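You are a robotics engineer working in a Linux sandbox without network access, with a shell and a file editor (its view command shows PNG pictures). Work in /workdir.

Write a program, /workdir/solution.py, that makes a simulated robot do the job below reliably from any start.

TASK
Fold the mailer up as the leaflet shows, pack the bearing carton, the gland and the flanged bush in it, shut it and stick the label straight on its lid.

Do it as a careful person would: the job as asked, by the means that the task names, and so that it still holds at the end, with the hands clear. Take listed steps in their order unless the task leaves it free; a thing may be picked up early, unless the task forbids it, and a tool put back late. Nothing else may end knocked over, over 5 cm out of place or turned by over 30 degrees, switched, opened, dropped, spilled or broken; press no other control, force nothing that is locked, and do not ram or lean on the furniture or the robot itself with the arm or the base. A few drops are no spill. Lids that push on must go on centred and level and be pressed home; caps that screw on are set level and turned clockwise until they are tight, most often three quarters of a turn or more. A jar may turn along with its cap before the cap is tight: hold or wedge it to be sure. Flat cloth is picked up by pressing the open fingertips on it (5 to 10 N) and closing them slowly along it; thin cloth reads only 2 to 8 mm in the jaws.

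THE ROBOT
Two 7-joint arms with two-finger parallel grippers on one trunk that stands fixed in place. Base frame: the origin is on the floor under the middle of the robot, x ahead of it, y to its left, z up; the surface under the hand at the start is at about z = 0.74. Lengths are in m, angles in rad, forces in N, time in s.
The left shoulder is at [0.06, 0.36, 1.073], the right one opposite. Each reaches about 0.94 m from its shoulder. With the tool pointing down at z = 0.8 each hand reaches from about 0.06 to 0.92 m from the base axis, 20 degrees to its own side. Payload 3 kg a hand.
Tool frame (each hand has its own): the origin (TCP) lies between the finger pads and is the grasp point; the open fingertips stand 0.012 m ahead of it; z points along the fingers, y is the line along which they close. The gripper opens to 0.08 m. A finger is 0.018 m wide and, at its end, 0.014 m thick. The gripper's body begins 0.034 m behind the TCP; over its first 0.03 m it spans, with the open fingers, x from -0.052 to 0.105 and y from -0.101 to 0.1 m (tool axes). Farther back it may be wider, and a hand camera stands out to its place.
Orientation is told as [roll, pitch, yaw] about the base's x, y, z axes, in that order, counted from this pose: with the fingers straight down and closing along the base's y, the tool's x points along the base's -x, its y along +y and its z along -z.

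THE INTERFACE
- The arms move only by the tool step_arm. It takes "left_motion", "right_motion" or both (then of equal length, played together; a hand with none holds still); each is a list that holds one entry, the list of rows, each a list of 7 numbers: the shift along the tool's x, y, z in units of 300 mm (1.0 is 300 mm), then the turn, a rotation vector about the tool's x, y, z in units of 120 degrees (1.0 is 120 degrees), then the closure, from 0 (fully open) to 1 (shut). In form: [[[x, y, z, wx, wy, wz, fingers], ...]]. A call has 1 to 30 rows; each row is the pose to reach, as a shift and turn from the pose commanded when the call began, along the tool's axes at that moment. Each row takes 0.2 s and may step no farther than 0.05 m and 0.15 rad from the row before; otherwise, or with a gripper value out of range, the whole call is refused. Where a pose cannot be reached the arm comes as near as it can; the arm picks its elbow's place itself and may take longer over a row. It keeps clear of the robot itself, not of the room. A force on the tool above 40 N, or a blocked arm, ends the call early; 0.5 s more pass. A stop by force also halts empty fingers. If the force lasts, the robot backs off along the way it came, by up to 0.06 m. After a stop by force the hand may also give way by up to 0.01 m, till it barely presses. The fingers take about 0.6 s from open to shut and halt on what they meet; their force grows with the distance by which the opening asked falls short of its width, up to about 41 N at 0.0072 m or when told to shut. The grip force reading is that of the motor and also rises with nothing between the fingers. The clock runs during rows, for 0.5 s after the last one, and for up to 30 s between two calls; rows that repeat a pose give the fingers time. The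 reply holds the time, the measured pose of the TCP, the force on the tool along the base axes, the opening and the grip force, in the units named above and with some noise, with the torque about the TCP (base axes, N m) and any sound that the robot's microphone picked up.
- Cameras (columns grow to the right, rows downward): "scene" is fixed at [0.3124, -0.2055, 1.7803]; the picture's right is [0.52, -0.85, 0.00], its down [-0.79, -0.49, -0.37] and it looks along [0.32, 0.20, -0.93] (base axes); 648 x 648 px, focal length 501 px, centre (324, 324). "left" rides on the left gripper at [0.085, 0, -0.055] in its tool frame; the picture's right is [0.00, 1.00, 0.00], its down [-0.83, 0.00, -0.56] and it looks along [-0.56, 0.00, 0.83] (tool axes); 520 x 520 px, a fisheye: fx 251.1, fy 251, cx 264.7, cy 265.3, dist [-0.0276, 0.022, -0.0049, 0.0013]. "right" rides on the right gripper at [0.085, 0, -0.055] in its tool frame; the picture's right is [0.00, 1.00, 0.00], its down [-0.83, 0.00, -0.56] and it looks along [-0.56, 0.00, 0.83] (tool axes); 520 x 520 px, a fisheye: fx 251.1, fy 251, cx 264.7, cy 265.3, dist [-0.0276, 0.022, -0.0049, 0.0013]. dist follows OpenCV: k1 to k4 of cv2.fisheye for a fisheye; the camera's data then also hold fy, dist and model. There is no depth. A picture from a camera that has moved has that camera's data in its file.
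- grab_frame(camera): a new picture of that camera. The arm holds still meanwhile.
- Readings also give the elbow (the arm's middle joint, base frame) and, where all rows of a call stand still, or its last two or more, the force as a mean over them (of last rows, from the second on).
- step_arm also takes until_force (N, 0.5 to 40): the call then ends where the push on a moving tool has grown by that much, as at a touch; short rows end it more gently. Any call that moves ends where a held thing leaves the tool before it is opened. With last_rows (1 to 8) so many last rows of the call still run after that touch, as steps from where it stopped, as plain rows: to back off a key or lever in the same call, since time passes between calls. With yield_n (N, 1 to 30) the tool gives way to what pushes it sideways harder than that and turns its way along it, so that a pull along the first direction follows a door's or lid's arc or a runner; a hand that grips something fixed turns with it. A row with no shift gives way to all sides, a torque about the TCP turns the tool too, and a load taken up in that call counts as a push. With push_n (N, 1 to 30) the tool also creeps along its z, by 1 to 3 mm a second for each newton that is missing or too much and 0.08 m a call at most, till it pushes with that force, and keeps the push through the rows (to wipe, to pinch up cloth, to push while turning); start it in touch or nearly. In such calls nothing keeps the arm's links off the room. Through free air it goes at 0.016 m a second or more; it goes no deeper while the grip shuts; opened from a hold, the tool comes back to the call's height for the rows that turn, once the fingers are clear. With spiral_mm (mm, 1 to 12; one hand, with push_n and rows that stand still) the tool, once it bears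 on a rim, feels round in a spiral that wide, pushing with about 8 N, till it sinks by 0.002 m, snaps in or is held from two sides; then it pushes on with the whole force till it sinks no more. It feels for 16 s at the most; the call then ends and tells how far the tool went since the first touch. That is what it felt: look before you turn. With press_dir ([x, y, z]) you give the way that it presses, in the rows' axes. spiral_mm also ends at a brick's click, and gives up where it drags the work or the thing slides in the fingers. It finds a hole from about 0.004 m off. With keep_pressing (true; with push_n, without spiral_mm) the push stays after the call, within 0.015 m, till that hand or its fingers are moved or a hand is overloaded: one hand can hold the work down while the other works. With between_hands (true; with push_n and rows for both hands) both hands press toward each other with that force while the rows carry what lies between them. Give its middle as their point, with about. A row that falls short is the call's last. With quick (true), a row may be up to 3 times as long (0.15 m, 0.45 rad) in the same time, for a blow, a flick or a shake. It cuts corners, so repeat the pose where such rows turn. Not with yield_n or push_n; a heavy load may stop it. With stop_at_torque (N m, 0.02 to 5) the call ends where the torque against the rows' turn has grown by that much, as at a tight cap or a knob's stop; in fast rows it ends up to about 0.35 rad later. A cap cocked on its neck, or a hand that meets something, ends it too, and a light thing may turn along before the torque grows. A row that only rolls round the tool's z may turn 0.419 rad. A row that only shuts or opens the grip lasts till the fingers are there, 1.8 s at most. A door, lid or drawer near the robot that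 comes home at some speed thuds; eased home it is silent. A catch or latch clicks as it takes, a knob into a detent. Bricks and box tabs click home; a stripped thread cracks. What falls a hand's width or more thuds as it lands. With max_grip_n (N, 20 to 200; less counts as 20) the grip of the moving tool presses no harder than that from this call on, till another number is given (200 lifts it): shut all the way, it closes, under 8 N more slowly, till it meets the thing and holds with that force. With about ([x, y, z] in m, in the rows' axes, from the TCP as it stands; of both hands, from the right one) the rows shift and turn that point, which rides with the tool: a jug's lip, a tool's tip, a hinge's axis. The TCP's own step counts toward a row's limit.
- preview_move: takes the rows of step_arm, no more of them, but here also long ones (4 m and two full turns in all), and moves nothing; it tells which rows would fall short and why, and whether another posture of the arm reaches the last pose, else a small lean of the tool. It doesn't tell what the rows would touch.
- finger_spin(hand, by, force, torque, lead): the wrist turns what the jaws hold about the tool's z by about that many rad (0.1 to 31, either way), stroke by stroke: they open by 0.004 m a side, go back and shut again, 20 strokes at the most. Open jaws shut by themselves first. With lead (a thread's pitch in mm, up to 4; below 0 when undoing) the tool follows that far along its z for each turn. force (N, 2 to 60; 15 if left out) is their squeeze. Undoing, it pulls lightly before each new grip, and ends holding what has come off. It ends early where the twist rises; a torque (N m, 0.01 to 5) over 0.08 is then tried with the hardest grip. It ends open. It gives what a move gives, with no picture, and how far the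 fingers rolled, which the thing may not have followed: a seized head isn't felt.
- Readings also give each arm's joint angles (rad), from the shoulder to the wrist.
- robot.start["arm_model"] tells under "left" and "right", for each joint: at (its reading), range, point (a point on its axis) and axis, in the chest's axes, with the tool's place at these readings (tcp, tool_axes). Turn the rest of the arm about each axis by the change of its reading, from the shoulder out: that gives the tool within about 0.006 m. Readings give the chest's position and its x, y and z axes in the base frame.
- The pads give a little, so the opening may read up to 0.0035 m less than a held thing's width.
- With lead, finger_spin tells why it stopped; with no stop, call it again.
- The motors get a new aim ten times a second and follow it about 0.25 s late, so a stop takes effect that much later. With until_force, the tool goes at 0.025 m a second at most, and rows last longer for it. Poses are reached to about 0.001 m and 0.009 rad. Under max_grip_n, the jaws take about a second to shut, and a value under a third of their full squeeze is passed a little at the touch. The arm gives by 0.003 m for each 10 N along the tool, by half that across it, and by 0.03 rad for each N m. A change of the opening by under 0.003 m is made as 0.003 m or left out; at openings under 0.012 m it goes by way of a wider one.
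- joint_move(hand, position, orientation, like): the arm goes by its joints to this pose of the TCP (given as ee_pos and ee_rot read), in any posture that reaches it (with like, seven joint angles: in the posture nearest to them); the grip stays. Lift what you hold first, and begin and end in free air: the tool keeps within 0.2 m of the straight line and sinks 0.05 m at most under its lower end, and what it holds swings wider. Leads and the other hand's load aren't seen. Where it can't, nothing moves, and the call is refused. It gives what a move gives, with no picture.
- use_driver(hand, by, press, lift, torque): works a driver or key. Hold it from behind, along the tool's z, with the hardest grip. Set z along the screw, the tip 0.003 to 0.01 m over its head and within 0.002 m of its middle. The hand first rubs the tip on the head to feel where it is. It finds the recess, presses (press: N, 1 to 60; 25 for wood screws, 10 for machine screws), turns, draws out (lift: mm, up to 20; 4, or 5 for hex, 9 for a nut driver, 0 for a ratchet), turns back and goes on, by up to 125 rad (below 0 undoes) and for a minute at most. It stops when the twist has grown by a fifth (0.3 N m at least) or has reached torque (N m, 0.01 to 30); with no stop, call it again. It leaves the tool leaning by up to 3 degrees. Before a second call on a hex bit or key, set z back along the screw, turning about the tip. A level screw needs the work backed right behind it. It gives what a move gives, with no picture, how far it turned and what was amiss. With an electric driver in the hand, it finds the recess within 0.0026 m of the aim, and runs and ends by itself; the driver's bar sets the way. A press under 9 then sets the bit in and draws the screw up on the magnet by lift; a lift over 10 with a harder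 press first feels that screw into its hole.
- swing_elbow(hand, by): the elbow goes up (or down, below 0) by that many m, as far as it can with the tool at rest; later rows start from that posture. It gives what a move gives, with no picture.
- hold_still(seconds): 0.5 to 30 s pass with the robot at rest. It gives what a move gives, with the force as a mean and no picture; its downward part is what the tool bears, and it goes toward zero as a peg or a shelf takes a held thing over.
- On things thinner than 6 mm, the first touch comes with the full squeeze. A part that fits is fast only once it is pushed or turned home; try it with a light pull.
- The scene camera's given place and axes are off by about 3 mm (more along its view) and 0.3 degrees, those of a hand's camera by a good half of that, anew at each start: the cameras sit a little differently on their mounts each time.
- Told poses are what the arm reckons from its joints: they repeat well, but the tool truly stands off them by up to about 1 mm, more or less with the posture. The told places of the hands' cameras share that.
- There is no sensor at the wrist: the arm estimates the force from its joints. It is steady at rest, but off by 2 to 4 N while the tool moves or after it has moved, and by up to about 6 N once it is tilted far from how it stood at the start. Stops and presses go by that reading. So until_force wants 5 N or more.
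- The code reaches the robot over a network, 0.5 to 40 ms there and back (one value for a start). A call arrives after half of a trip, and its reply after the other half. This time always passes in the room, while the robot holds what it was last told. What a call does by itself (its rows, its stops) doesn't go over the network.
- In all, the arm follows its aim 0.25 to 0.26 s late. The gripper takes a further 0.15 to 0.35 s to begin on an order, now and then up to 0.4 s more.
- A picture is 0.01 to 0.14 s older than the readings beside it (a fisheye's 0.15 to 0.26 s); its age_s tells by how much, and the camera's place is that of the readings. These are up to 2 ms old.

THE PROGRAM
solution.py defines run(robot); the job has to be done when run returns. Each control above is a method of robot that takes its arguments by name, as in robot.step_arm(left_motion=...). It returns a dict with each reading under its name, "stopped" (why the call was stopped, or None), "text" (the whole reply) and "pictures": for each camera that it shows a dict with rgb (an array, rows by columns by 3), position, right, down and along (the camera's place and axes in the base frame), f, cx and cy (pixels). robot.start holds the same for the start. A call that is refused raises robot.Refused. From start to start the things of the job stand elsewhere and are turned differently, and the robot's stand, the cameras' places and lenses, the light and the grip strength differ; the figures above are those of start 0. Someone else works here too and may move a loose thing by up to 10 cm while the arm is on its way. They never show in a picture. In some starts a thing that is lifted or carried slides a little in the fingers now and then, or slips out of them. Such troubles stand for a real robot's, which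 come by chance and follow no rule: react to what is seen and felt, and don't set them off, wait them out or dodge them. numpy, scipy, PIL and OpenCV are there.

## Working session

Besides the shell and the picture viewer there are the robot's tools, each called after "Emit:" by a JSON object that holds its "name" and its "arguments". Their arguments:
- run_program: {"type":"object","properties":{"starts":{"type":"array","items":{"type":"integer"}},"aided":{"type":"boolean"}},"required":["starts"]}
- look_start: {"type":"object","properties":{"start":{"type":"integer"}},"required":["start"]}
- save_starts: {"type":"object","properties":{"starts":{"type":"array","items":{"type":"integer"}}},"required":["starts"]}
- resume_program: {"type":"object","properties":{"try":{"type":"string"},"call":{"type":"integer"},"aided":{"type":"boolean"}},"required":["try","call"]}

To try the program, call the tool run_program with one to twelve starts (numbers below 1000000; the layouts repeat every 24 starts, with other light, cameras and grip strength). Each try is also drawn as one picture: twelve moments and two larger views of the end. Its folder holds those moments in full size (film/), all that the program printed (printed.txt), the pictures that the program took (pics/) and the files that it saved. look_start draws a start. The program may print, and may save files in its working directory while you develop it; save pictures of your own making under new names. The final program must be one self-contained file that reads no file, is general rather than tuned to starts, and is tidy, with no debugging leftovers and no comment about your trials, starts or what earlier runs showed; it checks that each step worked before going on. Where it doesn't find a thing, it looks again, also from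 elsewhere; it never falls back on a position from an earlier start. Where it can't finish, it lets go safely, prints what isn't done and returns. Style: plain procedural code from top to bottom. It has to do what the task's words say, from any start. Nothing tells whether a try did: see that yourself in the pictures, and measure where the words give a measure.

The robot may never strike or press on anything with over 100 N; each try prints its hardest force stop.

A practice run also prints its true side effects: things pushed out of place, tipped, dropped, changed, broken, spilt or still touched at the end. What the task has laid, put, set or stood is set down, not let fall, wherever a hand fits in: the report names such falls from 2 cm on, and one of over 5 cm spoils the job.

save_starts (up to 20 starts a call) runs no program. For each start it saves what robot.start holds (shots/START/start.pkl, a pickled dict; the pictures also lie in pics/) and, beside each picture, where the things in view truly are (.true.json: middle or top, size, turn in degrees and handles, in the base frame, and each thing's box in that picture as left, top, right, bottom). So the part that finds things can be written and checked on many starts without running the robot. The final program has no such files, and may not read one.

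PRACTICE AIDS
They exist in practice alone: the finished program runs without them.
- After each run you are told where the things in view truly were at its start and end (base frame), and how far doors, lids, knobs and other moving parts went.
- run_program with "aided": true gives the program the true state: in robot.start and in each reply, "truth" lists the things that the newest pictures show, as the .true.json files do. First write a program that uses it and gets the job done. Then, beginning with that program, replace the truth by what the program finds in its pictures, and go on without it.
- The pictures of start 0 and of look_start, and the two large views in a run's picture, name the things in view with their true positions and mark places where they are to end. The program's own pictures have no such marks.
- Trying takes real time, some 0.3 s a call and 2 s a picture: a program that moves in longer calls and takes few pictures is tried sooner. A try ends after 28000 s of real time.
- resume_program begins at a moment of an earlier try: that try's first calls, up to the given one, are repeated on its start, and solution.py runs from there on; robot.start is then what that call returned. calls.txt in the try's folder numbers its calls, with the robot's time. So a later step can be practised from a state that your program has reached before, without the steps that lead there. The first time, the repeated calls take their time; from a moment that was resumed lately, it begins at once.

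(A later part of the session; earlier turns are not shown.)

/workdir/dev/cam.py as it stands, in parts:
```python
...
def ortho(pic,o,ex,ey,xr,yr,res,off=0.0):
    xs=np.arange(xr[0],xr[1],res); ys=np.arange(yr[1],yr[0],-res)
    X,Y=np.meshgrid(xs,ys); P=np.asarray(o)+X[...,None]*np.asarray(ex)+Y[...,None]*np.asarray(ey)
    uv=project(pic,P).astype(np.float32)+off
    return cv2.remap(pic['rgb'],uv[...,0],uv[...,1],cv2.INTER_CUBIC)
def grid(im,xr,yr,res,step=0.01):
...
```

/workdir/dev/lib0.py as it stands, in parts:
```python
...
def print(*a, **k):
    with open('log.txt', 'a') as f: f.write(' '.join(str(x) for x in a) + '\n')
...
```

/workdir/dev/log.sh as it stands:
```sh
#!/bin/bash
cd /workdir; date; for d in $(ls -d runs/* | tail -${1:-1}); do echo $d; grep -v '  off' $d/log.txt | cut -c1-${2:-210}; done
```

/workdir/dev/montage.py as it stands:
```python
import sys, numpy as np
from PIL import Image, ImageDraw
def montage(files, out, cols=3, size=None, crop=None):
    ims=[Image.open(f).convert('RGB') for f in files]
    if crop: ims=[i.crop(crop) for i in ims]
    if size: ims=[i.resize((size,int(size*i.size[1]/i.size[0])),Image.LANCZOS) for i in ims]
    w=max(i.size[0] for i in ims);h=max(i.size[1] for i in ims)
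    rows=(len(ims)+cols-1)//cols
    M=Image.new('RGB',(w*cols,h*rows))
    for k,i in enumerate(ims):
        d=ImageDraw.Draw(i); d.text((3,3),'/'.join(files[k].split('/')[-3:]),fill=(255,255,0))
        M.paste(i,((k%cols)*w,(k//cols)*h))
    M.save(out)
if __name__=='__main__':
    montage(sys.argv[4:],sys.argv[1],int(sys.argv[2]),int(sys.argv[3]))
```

Emit:
{"name": "run_program", "arguments": {"starts": [4], "aided": true}}

```text
start 4: the program ran to its end; ended at 38 s after 25 calls; force stops 0; side effects: none; picture: runs/034_start4/film.png
truly, at the start (base frame, m): mailer middle [0.451, -0.084, 0.741], turned -91.0 degrees; bearing carton middle [0.571, 0.138, 0.748], turned 106.0 degrees; mailer inside top [0.455, -0.084, 0.743], turned -91.0 degrees; gland middle [0.397, 0.25, 0.748], turned 152.0 degrees; flanged bush middle [0.311, 0.153, 0.749], turned 173.0 degrees; label middle [0.534, -0.365, 0.815], turned -95.0 degrees; mailer right inner wall middle [0.447, -0.286, 0.741], turned to 0.0 degrees (shut 90.0, open 0.0); mailer right wall top middle [0.447, -0.25, 0.741], turned to 0.0 degrees (shut 90.0, open 0.0); label feeder middle [0.576, -0.369, 0.777], turned -95.0 degrees; mailer right outer wall middle [0.448, -0.215, 0.741], turned to -0.0 degrees (shut 90.0, open 0.0); mailer right back ear middle [0.539, -0.207, 0.741], turned to 0.0 degrees (shut 90.0, open 0.0); mailer left lid wing middle [0.636, 0.023, 0.741], turned to 0.0 degrees (shut 90.0, open 0.0); mailer left back ear middle [0.544, 0.036, 0.741], turned to 0.0 degrees (shut 90.0, open 0.0); mailer left inner wall middle [0.456, 0.118, 0.741], turned to 0.0 degrees (shut 90.0, open 0.0); mailer right front ear middle [0.358, -0.203, 0.741], turned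 to -0.0 degrees (shut 90.0, open 0.0); mailer left wall top middle [0.455, 0.083, 0.741], turned to 0.0 degrees (shut 90.0, open 0.0)
truly, at the end (base frame, m): mailer middle [0.451, -0.084, 0.741], turned -91.0 degrees; bearing carton middle [0.571, 0.138, 0.748], turned 106.0 degrees; mailer inside top [0.455, -0.084, 0.743], turned -91.0 degrees; gland middle [0.397, 0.25, 0.748], turned 152.0 degrees; flanged bush middle [0.311, 0.153, 0.749], turned 173.0 degrees; label middle [0.534, -0.365, 0.815], turned -95.0 degrees; label feeder middle [0.576, -0.369, 0.777], turned -95.0 degrees; mailer right inner wall middle [0.447, -0.286, 0.741], turned to 0.0 degrees (shut 90.0, open 0.0); mailer right wall top middle [0.447, -0.25, 0.741], turned to 0.0 degrees (shut 90.0, open 0.0); mailer right outer wall middle [0.448, -0.215, 0.741], turned to -0.0 degrees (shut 90.0, open 0.0); mailer right back ear middle [0.539, -0.207, 0.741], turned to 0.0 degrees (shut 90.0, open 0.0); mailer right front ear middle [0.358, -0.203, 0.741], turned to -0.0 degrees (shut 90.0, open 0.0); mailer right lid wing middle [0.631, -0.199, 0.741], turned to 0.0 degrees (shut 90.0, open 0.0); mailer left inner wall middle [0.456, 0.118, 0.741], turned to 0.0 degrees (shut 90.0, open 0.0); mailer left wall top middle [0.455, 0.083, 0.741], turned to 0.0 degrees (shut 90.0, open 0.0); mailer left outer wall middle [0.454, 0.047, 0.741], turned to -0.0 degrees (shut 90.0, open 0.0)
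truly, parts that move: mailer right inner wall turns from 90 (shut) to 0 (open) degrees: 0 at the start, 0 to 0 on the way, 0 at the end; mailer right wall top turns from 90 (shut) to 0 (open) degrees: 0 at the start, 0 to 0 on the way, 0 at the end; mailer right outer wall turns from 90 (shut) to 0 (open) degrees: -0 at the start, -0 to -0 on the way, -0 at the end; mailer right back ear turns from 90 (shut) to 0 (open) degrees: 0 at the start, 0 to 0 on the way, 0 at the end; mailer left lid wing turns from 90 (shut) to 0 (open) degrees: 0 at the start, 0 to 0 on the way, 0 at the end; mailer left back ear turns from 90 (shut) to 0 (open) degrees: 0 at the start, 0 to 0 on the way, 0 at the end; mailer left inner wall turns from 90 (shut) to 0 (open) degrees: 0 at the start, 0 to 0 on the way, 0 at the end; mailer right front ear turns from 90 (shut) to 0 (open) degrees: -0 at the start, -0 to -0 on the way, -0 at the end
```

```bash
cd /workdir && dev/log.sh 1 600; d=$(ls -d runs/* | tail -1); python3 dev/montage.py dev/m.png 3 520 $d/h0.png $d/h1.png $d/h2.png $d/l0.png $d/l1.png $d/l2.png
```

```text
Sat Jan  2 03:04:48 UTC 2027
runs/034_start4
[{'name': 'label', 'centre': [0.534, -0.365, 0.815], 'size': [0.06, 0.08, 0.0], 'yaw': -95.0, 'tilt': 0, 'foot_top_z': [0.815, 0.816]}, {'name': 'label feeder', 'centre': [0.576, -0.369, 0.777], 'size': [0.12, 0.118, 0.075], 'yaw': -95.0, 'tilt': 0, 'foot_top_z': [0.74, 0.815]}]
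```

View /workdir/dev/m.png

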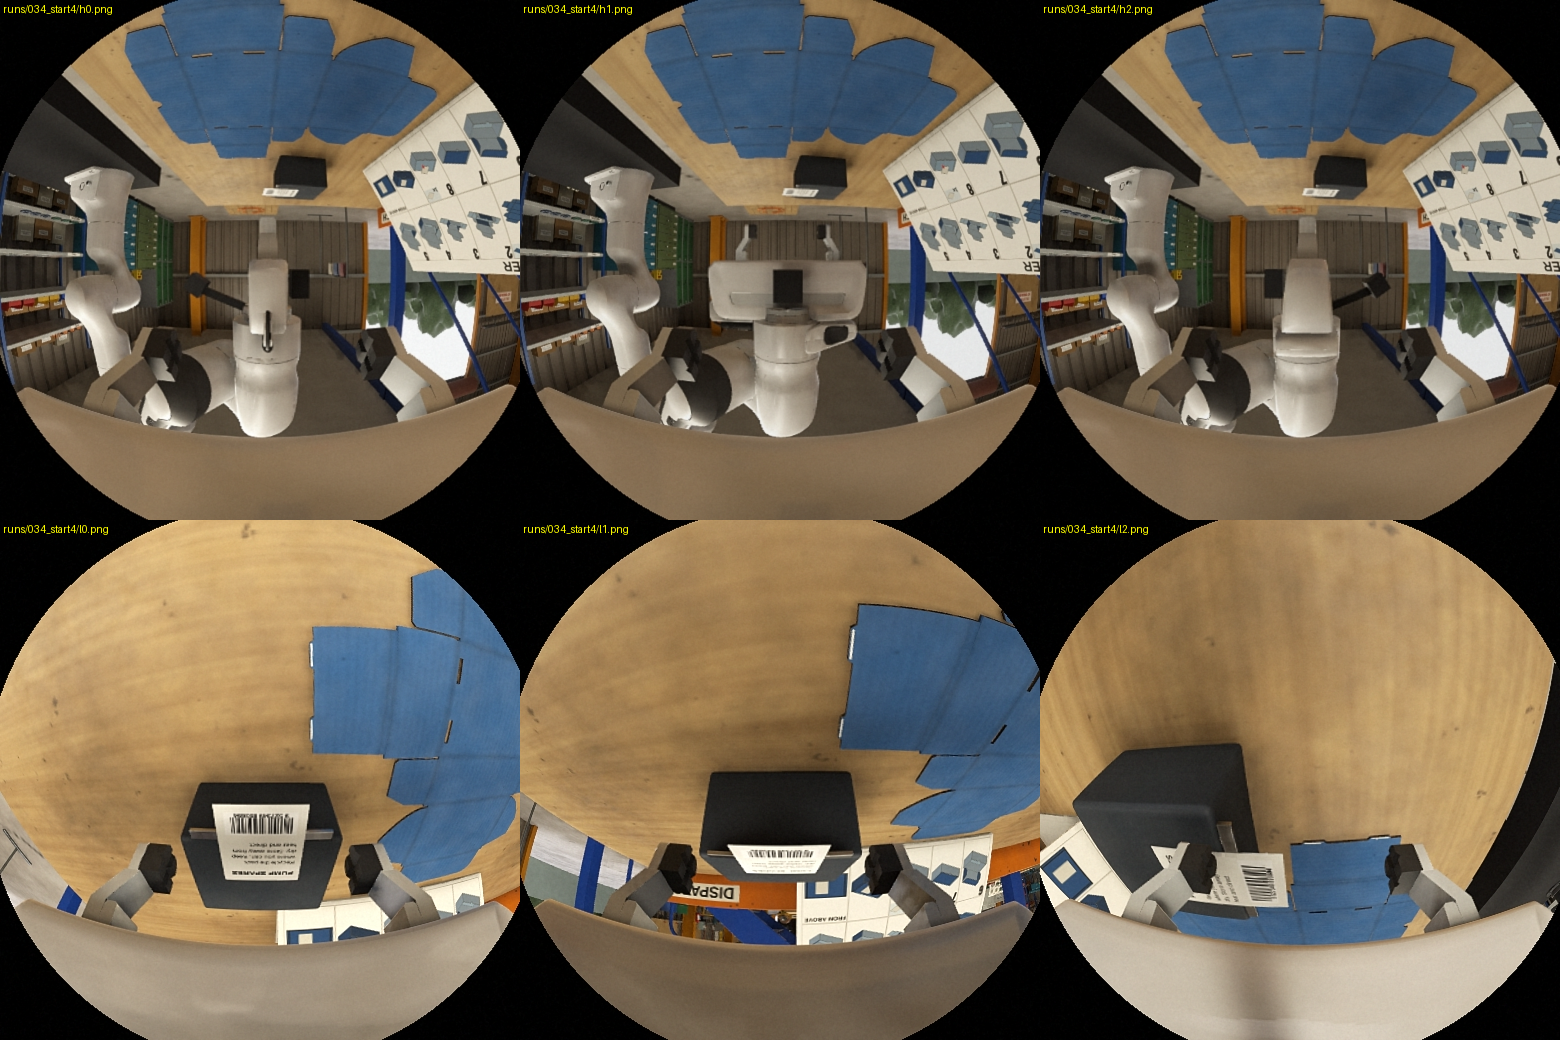

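```bash
cd /workdir && python3 - <<'E'
import sys; sys.path.insert(0,'dev')
from cam import *
from PIL import Image
d='runs/034_start4/'
poses=pickle.load(open(d+'poses.pkl','rb'))
ims=[]
for k in (0,1):
    pic=pickle.load(open(d+'h%d.pkl'%k,'rb')); p,R=poses[k]
    if k==0: o=p; ex=R[:,0]
    else: o=p-R[:,0]*0.02; ex=R[:,1]
    xr=(-0.12,0.12); yr=(-0.02,0.20)
    ims.append(grid(ortho(pic,o,ex,-R[:,2],xr,yr,0.0004),xr,yr,0.0004))
pic=pickle.load(open(d+'l0.pkl','rb')); y=np.radians(-91); ex=np.array([np.cos(y),np.sin(y),0]); ey=np.array([-np.sin(y),np.cos(y),0])
xr=(0.08,0.25); yr=(-0.09,0.13)
ims.append(grid(ortho(pic,np.array([0.451,-0.084,0.743]),ex,ey,xr,yr,0.0004),xr,yr,0.0004))
h=min(i.shape[0] for i in ims)
Image.fromarray(np.hstack([i[:h] for i in ims])).save('dev/m.png')
E
```

```text
(no output)
```

View /workdir/dev/m.png

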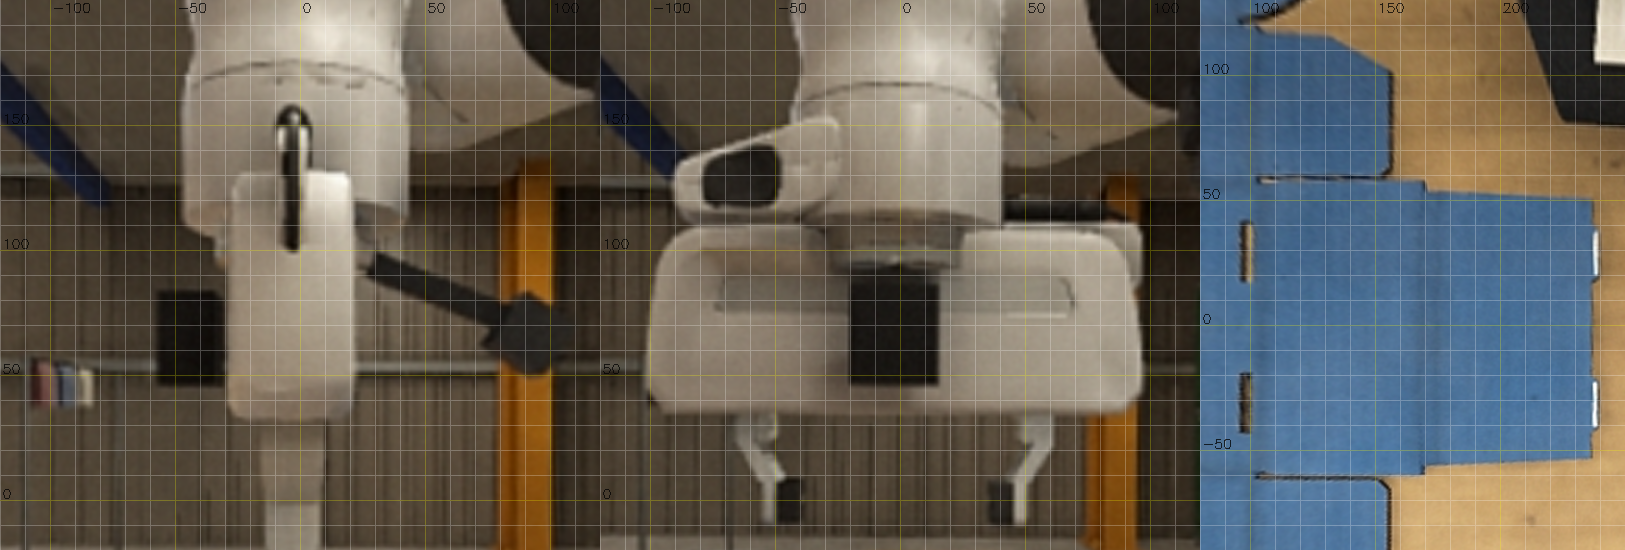

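```bash
cd /workdir; ls; ls dev runs; cat dev/lib0.py; cat dev/h1.py
```

```text
__pycache__
dev
pics
runs
shots
solution.py
start0
dev:
a.png
cam.py
e1.py
e10.py
e11.py
e12.py
e2.py
e3.py
e4.py
e5.py
e6.py
e7.py
e8.py
e9.py
h1.py
kin.py
lib0.py
log.sh
m.png
m2.png
mk.sh
montage.py

runs:
003_start4
004_start4
005_start4
006_start4
007_start4
008_start4
009_start4
010_start4
011_start4
012_start4
013_start4
014_start4
015_start4
016_start4
017_start4
018_start4
019_start4
020_start4
021_start4
022_start4
023_start4
024_start28
024_start52
024_start76
025_start4
026_start4
027_start4
028_start4
029_start4
030_start4
031_start4
032_start4
033_start4
034_start4
import numpy as np, pickle, json
from scipy.spatial.transform import Rotation as Rot
from PIL import Image
R0 = np.diag([-1.0, 1.0, -1.0])
S = {}
class Abort(Exception): pass
def run(robot):
    init(robot)
    try: main(robot)
    except Abort: print('ABORT'); snap('scene','abort')
def rpy(r, p, y):
    return Rot.from_euler('xyz', [r, p, y]).as_matrix() @ R0
def deg(r, p, y):
    return rpy(*np.radians([r, p, y]))
def to_rpy(R):
    return Rot.from_matrix(R @ R0.T).as_euler('xyz')
def look_R(z, x_hint):
    z = np.array(z, float); z /= np.linalg.norm(z)
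    x = np.array(x_hint, float); x -= z * (x @ z); x /= np.linalg.norm(x)
    return np.column_stack([x, np.cross(z, x), z])
def measured(h):
    r = S['last']
    return np.array(r[h + '_ee_pos']), rpy(*r[h + '_ee_rot'])
def init(robot):
    S['robot'] = robot; S['last'] = robot.start; S['cmd'] = {}; S['grip'] = {}; S['n'] = 0
    for h in ('left', 'right'):
        S['cmd'][h] = measured(h); S['grip'][h] = float(np.clip(1 - robot.start[h + '_finger_gap'] / 0.08, 0, 1))
def note(r):
    for k, v in r.items():
        if k != 'pictures': S['last'] = {**S['last'], k: v}
def interp(a, b, step, astep):
    (p0, Ra, g0), (p1, Rb, g1) = a, b
    w = Rot.from_matrix(Ra.T @ Rb).as_rotvec()
    n = int(max(1, np.ceil(np.linalg.norm(p1 - p0) / step - 1e-6), np.ceil(np.linalg.norm(w) / astep - 1e-6)))
    return n
def play(paths, step=0.04, astep=0.13, **kw):
    """paths: hand -> list of (p, R, g); equal lengths"""
    hands = list(paths)
    cur = {h: (*S['cmd'][h], S['grip'][h]) for h in hands}
    rows = {h: [] for h in hands}
    for i in range(len(paths[hands[0]])):
        nxt = {}
        for h in hands:
            p, R, g = paths[h][i]
            nxt[h] = (cur[h][0] if p is None else np.array(p, float), cur[h][1] if R is None else R, cur[h][2] if g is None else g)
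        n = max(interp(cur[h], nxt[h], step, astep) for h in hands)
        for h in hands:
            w = Rot.from_matrix(cur[h][1].T @ nxt[h][1]).as_rotvec()
            for k in range(1, n + 1):
                t = k / n
                rows[h].append((cur[h][0] + t * (nxt[h][0] - cur[h][0]), cur[h][1] @ Rot.from_rotvec(w * t).as_matrix(), cur[h][2] + t * (nxt[h][2] - cur[h][2])))
        cur = nxt
    N = len(rows[hands[0]]); i = 0
    while i < N:
        j = min(N, i + 30)
        for h in hands:
            for k in range(i, j):
                if Rot.from_matrix(S['cmd'][h][1].T @ rows[h][k][1]).magnitude() > 2.0 or np.abs(S['cmd'][h][1].T @ (rows[h][k][0] - S['cmd'][h][0])).max() > 0.29:
                    j = min(j, k); break
        args = {}
        for h in hands:
            p0, Ra = S['cmd'][h]
            args[h + '_motion'] = [[[*map(float, Ra.T @ (p - p0) / 0.3), *map(float, Rot.from_matrix(Ra.T @ R).as_rotvec() / np.radians(120)), float(g)] for p, R, g in rows[h][i:j]]]
        r = S['robot'].step_arm(**args, **kw); note(r); S['n'] += 1
        for h in hands:
            S['cmd'][h] = rows[h][j - 1][:2]; S['grip'][h] = rows[h][j - 1][2]
        if 'out of reach' in r['text'] and not r['stopped']:
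            print('SHORT', [l[:230] for l in r['text'].split('\n') if 'out of reach' in l])
            for h in hands:
                if h + ' hand out of reach' in r['text']: S['cmd'][h] = measured(h)
            raise Abort()
        if r['stopped']:
            if 'until_force' not in kw: print('STOPPED', r['stopped'])
            for h in (hands if 'until_force' in kw and 'limit' not in r['stopped'] else ('left','right')): S['cmd'][h] = measured(h)
            return r
        for h in hands:
            e = measured(h)[0] - S['cmd'][h][0]; ea = Rot.from_matrix(measured(h)[1].T @ S['cmd'][h][1]).magnitude()
            if np.linalg.norm(e) > 0.004 or ea > 0.04: print('  off', h, np.round(e * 1000, 1), round(ea, 3), extra(r))
        i = j
    return r
def go(h, p=None, R=None, g=None, **kw):
    return play({h: [(p, R, g)]}, **kw)
def snap(cam, name, wait=True):
    if wait and cam != 'scene': note(S['robot'].hold_still(seconds=0.5))
    r = S['robot'].grab_frame(camera=cam); note(r)
    pic = r['pictures'][cam]
    pickle.dump(pic, open(name + '.pkl', 'wb'))
    Image.fromarray(pic['rgb']).save(name + '.png')
    return pic
def truth():
    return {t['name']: t for t in S['last'].get('truth', [])}
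def show(tag=''):
    r = S['last']
    print(tag, 't=%.1f' % r['time'], *['| %s p=%s F=%s gap=%.4f' % (h[0], r[h + '_ee_pos'], r[h + '_wrist_force'], r[h + '_finger_gap']) for h in ('left', 'right')])

def extra(r):
    return [l for l in r['text'].split('\n') if not l.startswith(('left_', 'right_', 'chest', 'time', 'left joints allow', 'right joints allow'))]
def angles():
    return ' '.join('%s=%.0f' % (''.join(w[0] for w in n.split()[1:]) if n != 'mailer lid' else 'lid', t['now']) for n, t in sorted(truth().items()) if 'now' in t)
def mframe():
    t = truth()['mailer']; y = np.radians(t['yaw'])
    return np.array([*t['centre'][:2], 0.74]), Rot.from_euler('z', y).as_matrix()
def setM(x=None, y=None, yaw=None):
    if x is None: S['M'] = mframe()
    else: S['M'] = (np.array([x, y, 0.74]), Rot.from_euler('z', np.radians(yaw)).as_matrix())
def P(x, y, z):
    return S['M'][0] + S['M'][1] @ np.array([x, y, z]) / 1000
def D(x, y, z):
    return S['M'][1] @ np.array([x, y, z], float)
def T(z, x):
    return look_R(D(*z), D(*x))
def inM(p):
    return S['M'][1].T @ (np.array(p) - S['M'][0]) * 1000
def sd(a): return np.sin(np.radians(a))
def cd(a): return np.cos(np.radians(a))
def st(tag=''):
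    r = S['last']; t = truth().get('mailer')
    out = [tag]
    for h in ('left', 'right'):
        out.append('%s %s F%s g%.1f' % (h[0].upper(), np.round(inM(r[h + '_ee_pos']), 1).tolist(), np.round(S['M'][1].T @ r[h + '_wrist_force'], 1).tolist(), r[h + '_finger_gap'] * 1000))
    if t: out.append('M%s z%.0f t%.0f' % (rel(), inM(t['centre'])[2], t['tilt']))
    out.append(' '.join(a for a in angles().split() if not a.endswith(('=0', '=-0'))))
    snd = [l[:70] for l in extra(r) if l != 'taken' and not l.startswith('stop') and 'by as much as was asked' not in l]
    print(' | '.join(out), snd if snd else '')
def print(*a, **k):
    with open('log.txt', 'a') as f: f.write(' '.join(str(x) for x in a) + '\n')
# name: parent, pivot, axis, centre
PAN = {'front wall': (None, (0, -59), (-1, 0), (0, -91.3)), 'back wall': (None, (0, 59), (1, 0), (0, 91.6)),
       'lid': ('back wall', (0, 124.1), (1, 0), (0, 181.4)), 'tuck flap': ('lid', (0, 238.7), (1, 0), (0, 267.7))}
for s_, n_ in ((1, 'right'), (-1, 'left')):
    PAN[n_ + ' outer wall'] = (None, (s_ * 98.3, 0), (0, -s_), (s_ * 131, 0))
    PAN[n_ + ' wall top'] = (n_ + ' outer wall', (s_ * 163.3, 0), (0, -s_), (s_ * 166.8, 0))
    PAN[n_ + ' inner wall'] = (n_ + ' wall top', (s_ * 170, 0), (0, -s_), (s_ * 202.2, 0))
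    PAN[n_ + ' front ear'] = ('front wall', (s_ * 94.9, -92.2), (0, -s_), (s_ * 121.3, -90.1))
    PAN[n_ + ' back ear'] = ('back wall', (s_ * 94.9, 92.3), (0, -s_), (s_ * 121.3, 90.2))
    PAN[n_ + ' lid wing'] = ('lid', (s_ * 86.9, 179.9), (0, -s_), (s_ * 111, 182.1))
def fkp(name, A, pt):
    pt = np.array(pt, float)
    while name:
        par, pv, ax, _ = PAN[name]; pv = np.array([*pv, 1.5])
        pt = pv + Rot.from_rotvec(np.array([*ax, 0.0]) * np.radians(A[name])).apply(pt - pv); name = par
    return pt
def tangles():
    return {n[7:]: t['now'] for n, t in truth().items() if 'now' in t}
def mframe():
    Tt = truth(); A = tangles(); a = [[0, 0, 1.5], [0, 4, 1.5]]; b = [Tt['mailer']['centre'], Tt['mailer inside']['top']] if 'mailer inside' in Tt else [Tt['mailer']['centre']]
    a = a[:len(b)]
    for n in A:
        for key, pt, nm in (('pivot', PAN[n][1], PAN[n][0]), ('centre', PAN[n][3], n)):
            try: a.append(fkp(nm, A, [*pt, 1.5])); b.append(Tt['mailer ' + n][key])
            except KeyError: pass
    a = np.array(a)[:, :2] / 1000; b = np.array(b)[:, :2]; am = a.mean(0); bm = b.mean(0); a -= am; b = b - bm
    y = np.arctan2((a[:, 0] * b[:, 1] - a[:, 1] * b[:, 0]).sum(), (a * b).sum()) if np.abs(a).max() > 0.04 else np.radians(Tt['mailer']['yaw'])
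    R = Rot.from_euler('z', y).as_matrix()
    return np.array([*(bm - R[:2, :2] @ am), 0.74]), R
def rel():
    o, R = mframe(); d = S['M'][1].T @ R
    return np.round([*inM(o)[:2], np.degrees(np.arctan2(d[1, 0], d[0, 0]))], 1).tolist()
def at(p, R, off):
    """TCP position so that the tool point off (mm) lies at p"""
    return p - R @ np.array(off, float) / 1000
def fing(X,Y,z,lean,gap):
    R=T([-sd(lean),0,-cd(lean)],[0,-1,0]); s=np.sign((R.T@D(1,0,0))[1])
    return at(P(X,Y,z),R,[0,s*gap/2,12]),R,1-gap/80
def inner(X,Y,z,lean,gap,back):
    R=T([-sd(lean),0,-cd(lean)],[0,-1,0]); s=np.sign((R.T@D(1,0,0))[1])
    return at(P(X,Y,z),R,[0,-s*(gap/2+back),12]),R,1-gap/80
def side(b,t,i,r,off=0):
    a=b+t+i
    return (98.3+65*cd(b)+6.7*cd(b+t)+r*cd(a)+off*sd(a), 1.5+65*sd(b)+6.7*sd(b+t)+r*sd(a)-off*cd(a))
def tq(): print('     T',np.round(S['M'][1].T@S['last']['right_wrist_torque'],2))

def grip(b,t,i,Y,r=41):
    x,z=side(b,t,i,r); return fing(x,Y,z,90-b-t-i,0)
def sr(tag):
    r=S['last']; A=tangles()
    print(tag,'R',np.round(inM(r['right_ee_pos']),1),'F',np.round(S['M'][1].T@r['right_wrist_force'],1),'g%.1f'%(r['right_finger_gap']*1000),'M',rel(),[A.get(k) for k in ('right outer wall','right wall top','right inner wall','front wall','right front ear')],[l[:90] for l in extra(r) if l != 'taken' and 'by as much as was asked' not in l])
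def finish(Y):
    for a in (245,260,270):
        be=a-90; t=be-95; l=15*(270-a)/85
        x,z=side(90,t,be-t,40,1.5); g=(100.3-x)/cd(l)
        play({'right':[inner(x,Y,z,l,g,0)]},step=0.008); sr('a%d g%.0f'%(a,g))
    p,R=S['cmd']['right']
    play({'right':[(p,R,1)]*4},max_grip_n=20); sr('squeeze')
    for d in (3,6,9):
        r=go('right',p-[0,0,d/1000]); sr('down%d'%d)
        if r['stopped']: break
    p,R=S['cmd']['right']
    play({'right':[(p+[0,0,0.005],R,0.5)]*4+[(p+[0,0,0.08],R,0.5)]}); sr('open'); snap('right','a3')
def top(lean,gap,z=28,X=99.8,Y=15):
    x=X+(68-z)*max(0,-np.tan(np.radians(lean)))
    return fing(x,Y,z,lean,gap)
def sure(paths,**kw):
    r=play(paths,**kw)
    if r['stopped'] and 'left the tool' in r['stopped']: r=play({h:v[-1:] for h,v in paths.items()},**kw)
    return r
def Rm(axis,a): return Rot.from_rotvec(D(*axis)*np.radians(a)).as_matrix()
```

```bash
cd /workdir; cat dev/kin.py; cat dev/cam.py; cat dev/mk.sh dev/log.sh; cat dev/e10.py; cat dev/e6.py
```

```text
import numpy as np, pickle
from scipy.spatial.transform import Rotation as Rot
ST=pickle.load(open('/workdir/shots/4/start.pkl','rb'))
CH=np.array([0,0,1.073])
def rodr(a,t):
    K=np.array([[0,-a[2],a[1]],[a[2],0,-a[0]],[-a[1],a[0],0]]); return np.eye(3)+np.sin(t)*K+(1-np.cos(t))*K@K
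class Arm:
    def __init__(s,h):
        m=ST['arm_model'][h]; s.h=h; s.q0=np.array(m['at']); s.lim=np.array(m['range']); s.P=np.array(m['point'])+CH; s.A=np.array(m['axis']); s.A/=np.linalg.norm(s.A,axis=1)[:,None]
        s.t=np.array(m['tcp'])+CH; s.R=Rot.from_matrix(np.array(m['tool_axes']).T).as_matrix()
        s.home=np.array([0,0,0,2.1,0,1.0,0])
    def fk(s,q):
        R=np.eye(3); t=np.zeros(3); P=[];A=[];F=[]
        for i in range(7):
            P.append(R@s.P[i]+t); A.append(R@s.A[i]); Q=rodr(s.A[i],q[i]-s.q0[i]); t=t+R@(s.P[i]-Q@s.P[i]); R=R@Q
        return R@s.t+t,R@s.R,np.array(P),np.array(A)
    def ik(s,p,R,q,n=40,null=0.0):
        q=np.array(q,float)
        for it in range(n):
            t,Rt,P,A=s.fk(q); e=np.r_[p-t,0.3*Rot.from_matrix(R@Rt.T).as_rotvec()]
            if np.linalg.norm(e)<2e-4 and (it>8 or not null): break
            J=np.vstack([np.cross(A,t-P).T,0.3*A.T])
            u=(q-s.lim.mean(1))/(np.ptp(s.lim,axis=1)/2); w=1/(1+20*np.clip(np.abs(u)-0.85,0,1)**2/0.0225)
            Jp=(J*w).T@np.linalg.inv((J*w)@J.T+1e-5*np.eye(6)); dq=Jp@e
            if null: dq+=(np.eye(7)-Jp@J)@(-null*u**3*w)
            m=np.abs(dq).max(); q=np.clip(q+dq*min(1,0.3/max(m,1e-9)),s.lim[:,0],s.lim[:,1])
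        t,Rt,P,A=s.fk(q)
        return q,np.linalg.norm(p-t)+0.3*Rot.from_matrix(R@Rt.T).magnitude()
    def margin(s,q): return np.minimum(q-s.lim[:,0],s.lim[:,1]-q)
    def balls(s,q,gap=0.08):
        t,R,P,A=s.fk(q); B=[]
        def seg(a,b,r,n): B.extend([(*(a+(b-a)*k/(n-1)),r) for k in range(n)])
        seg(P[0]-[0,0,0.3],P[0],0.075,4); seg(P[0],P[2],0.065,5); seg(P[3]-A[3]*0.05,P[3]+A[3]*0.05,0.06,2)
        w=P[4]; f=A[4]*np.sign(A[4]@(P[4]-P[3])); e=w-f*0.384
        seg(e,w-f*0.2,0.062,4); sgn=1
        seg(w-f*0.2+A[5]*0.04*sgn,w+A[5]*0.08*sgn,0.05,4); seg(w-A[5]*0.02,w,0.055,2)
        z=R[:,2]; seg(t-z*0.245,t-z*0.13,0.048,3)
        return np.array(B)
ARM={h:Arm(h) for h in ('left','right')}
def look_R(z,xh):
    z=np.array(z,float); z/=np.linalg.norm(z); x=np.array(xh,float); x-=z*(x@z); x/=np.linalg.norm(x); return np.column_stack([x,np.cross(z,x),z])
def best(h,p,R):
    a=ARM[h]; out=(-9,None)
    for q7 in (-2.5,-0.8,1.0):
        q,e=a.ik(np.array(p),R,[0.3,0.3,0,2.1,0,0.8,q7],60,0.3)
        if e<2e-3 and a.margin(q).min()>out[0]: out=(a.margin(q).min(),q)
    return out
import numpy as np, cv2, pickle
def project(pic, P):
    P=np.asarray(P,float); d=P-np.asarray(pic['position'])
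    x=d@np.asarray(pic['right']); y=d@np.asarray(pic['down']); z=d@np.asarray(pic['along'])
    if pic.get('model')=='fisheye':
        r=np.hypot(x,y); th=np.arctan2(r,z); k=pic['dist']; t2=th*th
        td=th*(1+t2*(k[0]+t2*(k[1]+t2*(k[2]+t2*k[3])))); s=td/np.maximum(r,1e-9)
        return np.stack([pic['f']*x*s+pic['cx'],pic['fy']*y*s+pic['cy']],-1)
    z=np.maximum(z,1e-6)
    return np.stack([pic['f']*x/z+pic['cx'],pic['f']*y/z+pic['cy']],-1)
def ortho(pic,o,ex,ey,xr,yr,res,off=0.0):
    xs=np.arange(xr[0],xr[1],res); ys=np.arange(yr[1],yr[0],-res)
    X,Y=np.meshgrid(xs,ys); P=np.asarray(o)+X[...,None]*np.asarray(ex)+Y[...,None]*np.asarray(ey)
    uv=project(pic,P).astype(np.float32)+off
    return cv2.remap(pic['rgb'],uv[...,0],uv[...,1],cv2.INTER_CUBIC)
def grid(im,xr,yr,res,step=0.01):
    im=im.copy(); ov=im.copy()
    for x in np.arange(np.ceil(xr[0]/step),xr[1]/step):
        c=int(round((x*step-xr[0])/res)); cv2.line(ov,(c,0),(c,im.shape[0]),(255,255,0) if x%5==0 else (255,255,255),1)
        if x%5==0: cv2.putText(im,'%d'%round(x*step*1000),(c+2,12),0,0.45,(0,0,0),1)
    for y in np.arange(np.ceil(yr[0]/step),yr[1]/step):
        c=int(round((yr[1]-y*step)/res)); cv2.line(ov,(0,c),(im.shape[1],c),(255,255,0) if y%5==0 else (255,255,255),1)
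        if y%5==0: cv2.putText(im,'%d'%round(y*step*1000),(2,c-2),0,0.45,(0,0,0),1)
    return cv2.addWeighted(im,0.75,ov,0.25,0)
#!/bin/bash
cd /workdir; cat "$@" > solution.py; python3 -m py_compile solution.py
#!/bin/bash
cd /workdir; date; for d in $(ls -d runs/* | tail -${1:-1}); do echo $d; grep -v '  off' $d/log.txt | cut -c1-${2:-210}; done
def main(robot):
    snap('right','a0'); snap('scene','s0'); setM(); Y=15; sr('start')
    play({'left':[(None,None,0.4)]*4}); sr('free')
    for a in (185,200,215,230):
        be=a-90; t=min(be*0.85,90); l=15 if a<=185 else 15*(270-a)/85
        x,z=side(90,t,be-t,40,1.5); g=(100.3-x)/cd(l)
        sure({'right':[inner(x,Y,z,l,g,0)]},step=0.008); sr('a%d g%.0f'%(a,g))
    sure({'right':[top(-2,34,31),top(-7,30,29)]},step=0.008); sr('lean')
    for g in (24,18,12):
        sure({'right':[top(-7,g+2,29)[:2]+(1-g/80,)]*2}); sr('g%d'%g)
    p,R=S['cmd']['right']
    sure({'right':[(p,R,1)]*3},max_grip_n=20); sr('g20')
    for d in (4,8,12):
        r=sure({'right':[(p-[0,0,d/1000],R,1)]*2}); sr('down%d'%d)
    p,R=measured('right')
    sure({'right':[(p,R,1)]+[(p,R,0.5)]*2}); sr('open')
    go('right',p+[0,0,0.08]); sr('up'); snap('right','a3'); note(robot.hold_still(seconds=10)); sr('later')
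def fing(X,Y,z,lean,gap):
    R=T([-sd(lean),0,-cd(lean)],[0,-1,0]); s=np.sign((R.T@D(1,0,0))[1])
    return at(P(X,Y,z),R,[0,s*gap/2,12]),R,1-gap/80
def inner(X,Y,z,lean,gap,back):
    R=T([-sd(lean),0,-cd(lean)],[0,-1,0]); s=np.sign((R.T@D(1,0,0))[1])
    return at(P(X,Y,z),R,[0,-s*(gap/2+back),12]),R,1-gap/80
def side(b,t,i,r,off=0):
    a=b+t+i
    return (98.3+65*cd(b)+6.7*cd(b+t)+r*cd(a)+off*sd(a), 1.5+65*sd(b)+6.7*sd(b+t)+r*sd(a)-off*cd(a))
def tq(): print('     T',np.round(S['M'][1].T@S['last']['right_wrist_torque'],2))
def main(robot):
    snap('right','a0'); snap('scene','s0'); setM(); S['grip']['left']=1; Y=15
    p,R=measured('left'); go('left',p+[0,0,0.004],R,1); snap('scene','s0'); setM(); st('start')
    for b in (15,25,40,55,70,84):
        W=[]
        for bb in (b-7,b):
            l=float(np.clip(90-bb-18,-8,38)); x,z=side(bb,8,8,61,1.5); W.append(fing(x-19*sd(l),Y,z-19*cd(l),l,80))
        play({'right':W},step=0.01); st('b%d'%b)
        if b==40: snap('right','a1')
    W=[]
    for bb in (70,55,40):
        l=float(np.clip(90-bb-8,-8,30)); x,z=side(bb,2,2,61,1.5); W.append(fing(x-19*sd(l),Y,z-19*cd(l),l,80))
    play({'right':W+[fing(235,Y,160,20,80)]},step=0.015); st('rest')
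    play({'right':[inner(215,Y,140,20,40,14),inner(215,Y,80,20,40,14)]})
    W=[]
    for b in (45,55,65,75,85,90):
        x,z=side(b,4,4,61,1.5); W.append(inner(x,Y,z-20,15,40,14))
    play({'right':W},step=0.012); st('up')
    for a in (110,130,150,170,185,200,215,230,245,260,270):
        be=a-90; t=min(be*0.85,90); l=15 if a<=185 else 15*(270-a)/85
        x,z=side(90,t,be-t,40,1.5); g=50 if a<180 else (100.3-x)/cd(l)
        play({'right':[inner(x,Y,z,l,g,14 if a<180-l else 0)]},step=0.008); st('a%d g%.0f'%(a,g))
        if a==170: snap('right','a2')
    p,R=S['cmd']['right']
    play({'right':[(p,R,1)]*4},max_grip_n=20); st('squeeze'); snap('scene','s1')
    play({'right':[(p,R,0.5)]*4+[(p+[0,0,0.08],R,0.5)]}); st('open'); snap('right','a3')
    play({'left':[(None,None,0.5)]*4}); st('free'); snap('left','a4')
```

View /workdir/start0/pics/000_scene.png

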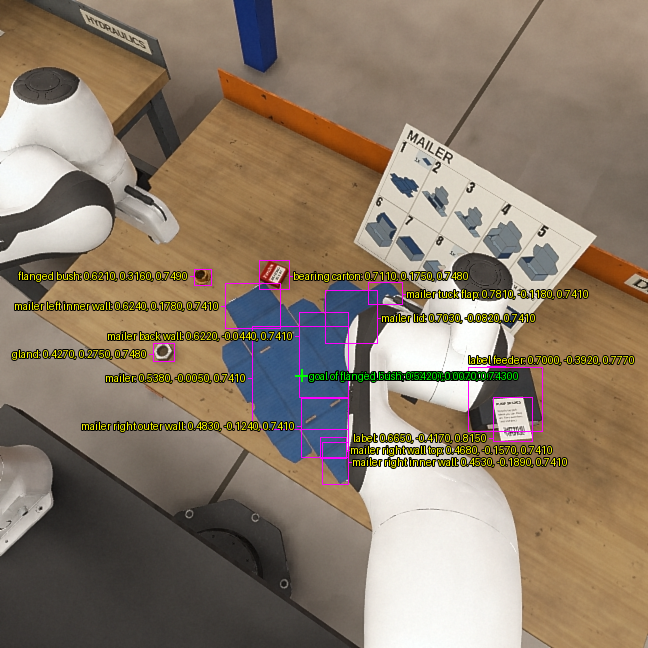

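```bash
cd /workdir; python3 -c "
import json
d=json.load(open('shots/4/pics/000_scene.true.json')) if __import__('os').path.exists('shots/4/pics/000_scene.true.json') else None
import glob; print(glob.glob('shots/4/**/*',recursive=True))
for t in (d if isinstance(d,list) else d.get('things',d)): print(t)
" | cut -c1-420; ls runs/034_start4 runs/034_start4/*/ | head -60
```

```text
['shots/4/start.pkl', 'shots/4/pics', 'shots/4/pics/000_scene.png', 'shots/4/pics/000_left.json', 'shots/4/pics/000_left.png', 'shots/4/pics/000_scene.json', 'shots/4/pics/000_scene.true.json', 'shots/4/pics/000_right.true.json', 'shots/4/pics/000_right.png', 'shots/4/pics/000_left.true.json', 'shots/4/pics/000_right.json']
{'name': 'mailer', 'centre': [0.451, -0.084, 0.741], 'size': [0.196, 0.118, 0.003], 'yaw': -91.0, 'tilt': 0, 'foot_top_z': [0.74, 0.743], 'box': [293, 296, 420, 403]}
{'name': 'bearing carton', 'centre': [0.571, 0.138, 0.748], 'size': [0.05, 0.05, 0.017], 'yaw': 106.0, 'tilt': 0, 'foot_top_z': [0.74, 0.757], 'box': [256, 224, 288, 256]}
{'name': 'mailer inside', 'top': [0.455, -0.084, 0.743], 'size': [0.152, 0.091], 'yaw': -91.0}
{'name': 'gland', 'centre': [0.397, 0.25, 0.748], 'size': [0.036, 0.042, 0.016], 'yaw': 152.0, 'tilt': 0, 'foot_top_z': [0.74, 0.756], 'box': [163, 290, 188, 312]}
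{'name': 'flanged bush', 'centre': [0.311, 0.153, 0.749], 'size': [0.038, 0.038, 0.018], 'yaw': 173.0, 'tilt': 0, 'foot_top_z': [0.74, 0.758], 'box': [193, 356, 215, 377]}
{'name': 'label', 'centre': [0.534, -0.365, 0.815], 'size': [0.06, 0.08, 0.0], 'yaw': -95.0, 'tilt': 0, 'foot_top_z': [0.815, 0.816]}
{'name': 'mailer right inner wall', 'centre': [0.447, -0.286, 0.741], 'handles': [[0.446, -0.31, 0.741]], 'moves': 'turns', 'axis': [-1.0, 0.02, 0.0], 'pivot': [0.447, -0.254, 0.741], 'now': 0.0, 'shut_open': [90.0, 0.0], 'box': [453, 361, 469, 368]}
{'name': 'mailer right wall top', 'centre': [0.447, -0.25, 0.741], 'moves': 'turns', 'axis': [-1.0, 0.02, 0.0], 'pivot': [0.448, -0.247, 0.741], 'now': 0.0, 'shut_open': [90.0, 0.0], 'box': [448, 359, 456, 369]}
{'name': 'label feeder', 'centre': [0.576, -0.369, 0.777], 'size': [0.12, 0.118, 0.075], 'yaw': -95.0, 'tilt': 0, 'foot_top_z': [0.74, 0.815], 'box': [501, 299, 550, 333]}
{'name': 'mailer right outer wall', 'centre': [0.448, -0.215, 0.741], 'moves': 'turns', 'axis': [-1.0, 0.02, 0.0], 'pivot': [0.449, -0.182, 0.741], 'now': -0.0, 'shut_open': [90.0, 0.0], 'box': [393, 342, 454, 414]}
{'name': 'mailer right back ear', 'centre': [0.539, -0.207, 0.741], 'handles': [[0.534, -0.227, 0.741]], 'moves': 'turns', 'axis': [-1.0, 0.02, 0.0], 'pivot': [0.541, -0.181, 0.741], 'now': 0.0, 'shut_open': [90.0, 0.0], 'box': [419, 310, 448, 352]}
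{'name': 'mailer left lid wing', 'centre': [0.636, 0.023, 0.741], 'handles': [[0.648, 0.047, 0.741]], 'moves': 'turns', 'axis': [1.0, -0.02, 0.0], 'pivot': [0.633, -0.001, 0.741], 'now': 0.0, 'shut_open': [90.0, 0.0], 'box': [326, 213, 366, 266]}
{'name': 'mailer left back ear', 'centre': [0.544, 0.036, 0.741], 'handles': [[0.54, 0.056, 0.741]], 'moves': 'turns', 'axis': [1.0, -0.02, 0.0], 'pivot': [0.545, 0.009, 0.741], 'now': 0.0, 'shut_open': [90.0, 0.0], 'box': [297, 261, 337, 296]}
{'name': 'mailer left inner wall', 'centre': [0.456, 0.118, 0.741], 'handles': [[0.456, 0.143, 0.741]], 'moves': 'turns', 'axis': [1.0, -0.02, 0.0], 'pivot': [0.455, 0.086, 0.741], 'now': 0.0, 'shut_open': [90.0, 0.0], 'box': [227, 268, 285, 336]}
{'name': 'mailer right front ear', 'centre': [0.358, -0.203, 0.741], 'handles': [[0.362, -0.224, 0.741]], 'moves': 'turns', 'axis': [-1.0, 0.02, 0.0], 'pivot': [0.357, -0.176, 0.741], 'now': -0.0, 'shut_open': [90.0, 0.0], 'box': [377, 403, 414, 440]}
{'name': 'mailer left wall top', 'centre': [0.455, 0.083, 0.741], 'moves': 'turns', 'axis': [1.0, -0.02, 0.0], 'pivot': [0.455, 0.08, 0.741], 'now': 0.0, 'shut_open': [90.0, 0.0], 'box': [257, 282, 288, 338]}
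runs/034_start4:
calls.txt
film
film.png
h0.pkl
h0.png
h1.pkl
h1.png
h2.pkl
h2.png
l0.pkl
l0.png
l1.pkl
l1.png
l2.pkl
l2.png
log.txt
pics
poses.pkl
printed.txt
solution.py

runs/034_start4/film/:
00_0s.png
01_5s.png
02_5s.png
03_14s.png
04_19s.png
05_19s.png
06_25s.png
07_25s.png
08_30s.png
09_36s.png
10_36s.png
11_38s.png

runs/034_start4/pics/:
000_left.json
000_left.png
000_right.json
000_right.png
000_scene.json
000_scene.png
007_left.json
007_left.png
011_left.json
011_left.png
015_left.json
015_left.png
021_right.json
021_right.png
025_right.json
025_right.png
031_right.json
031_right.png
```

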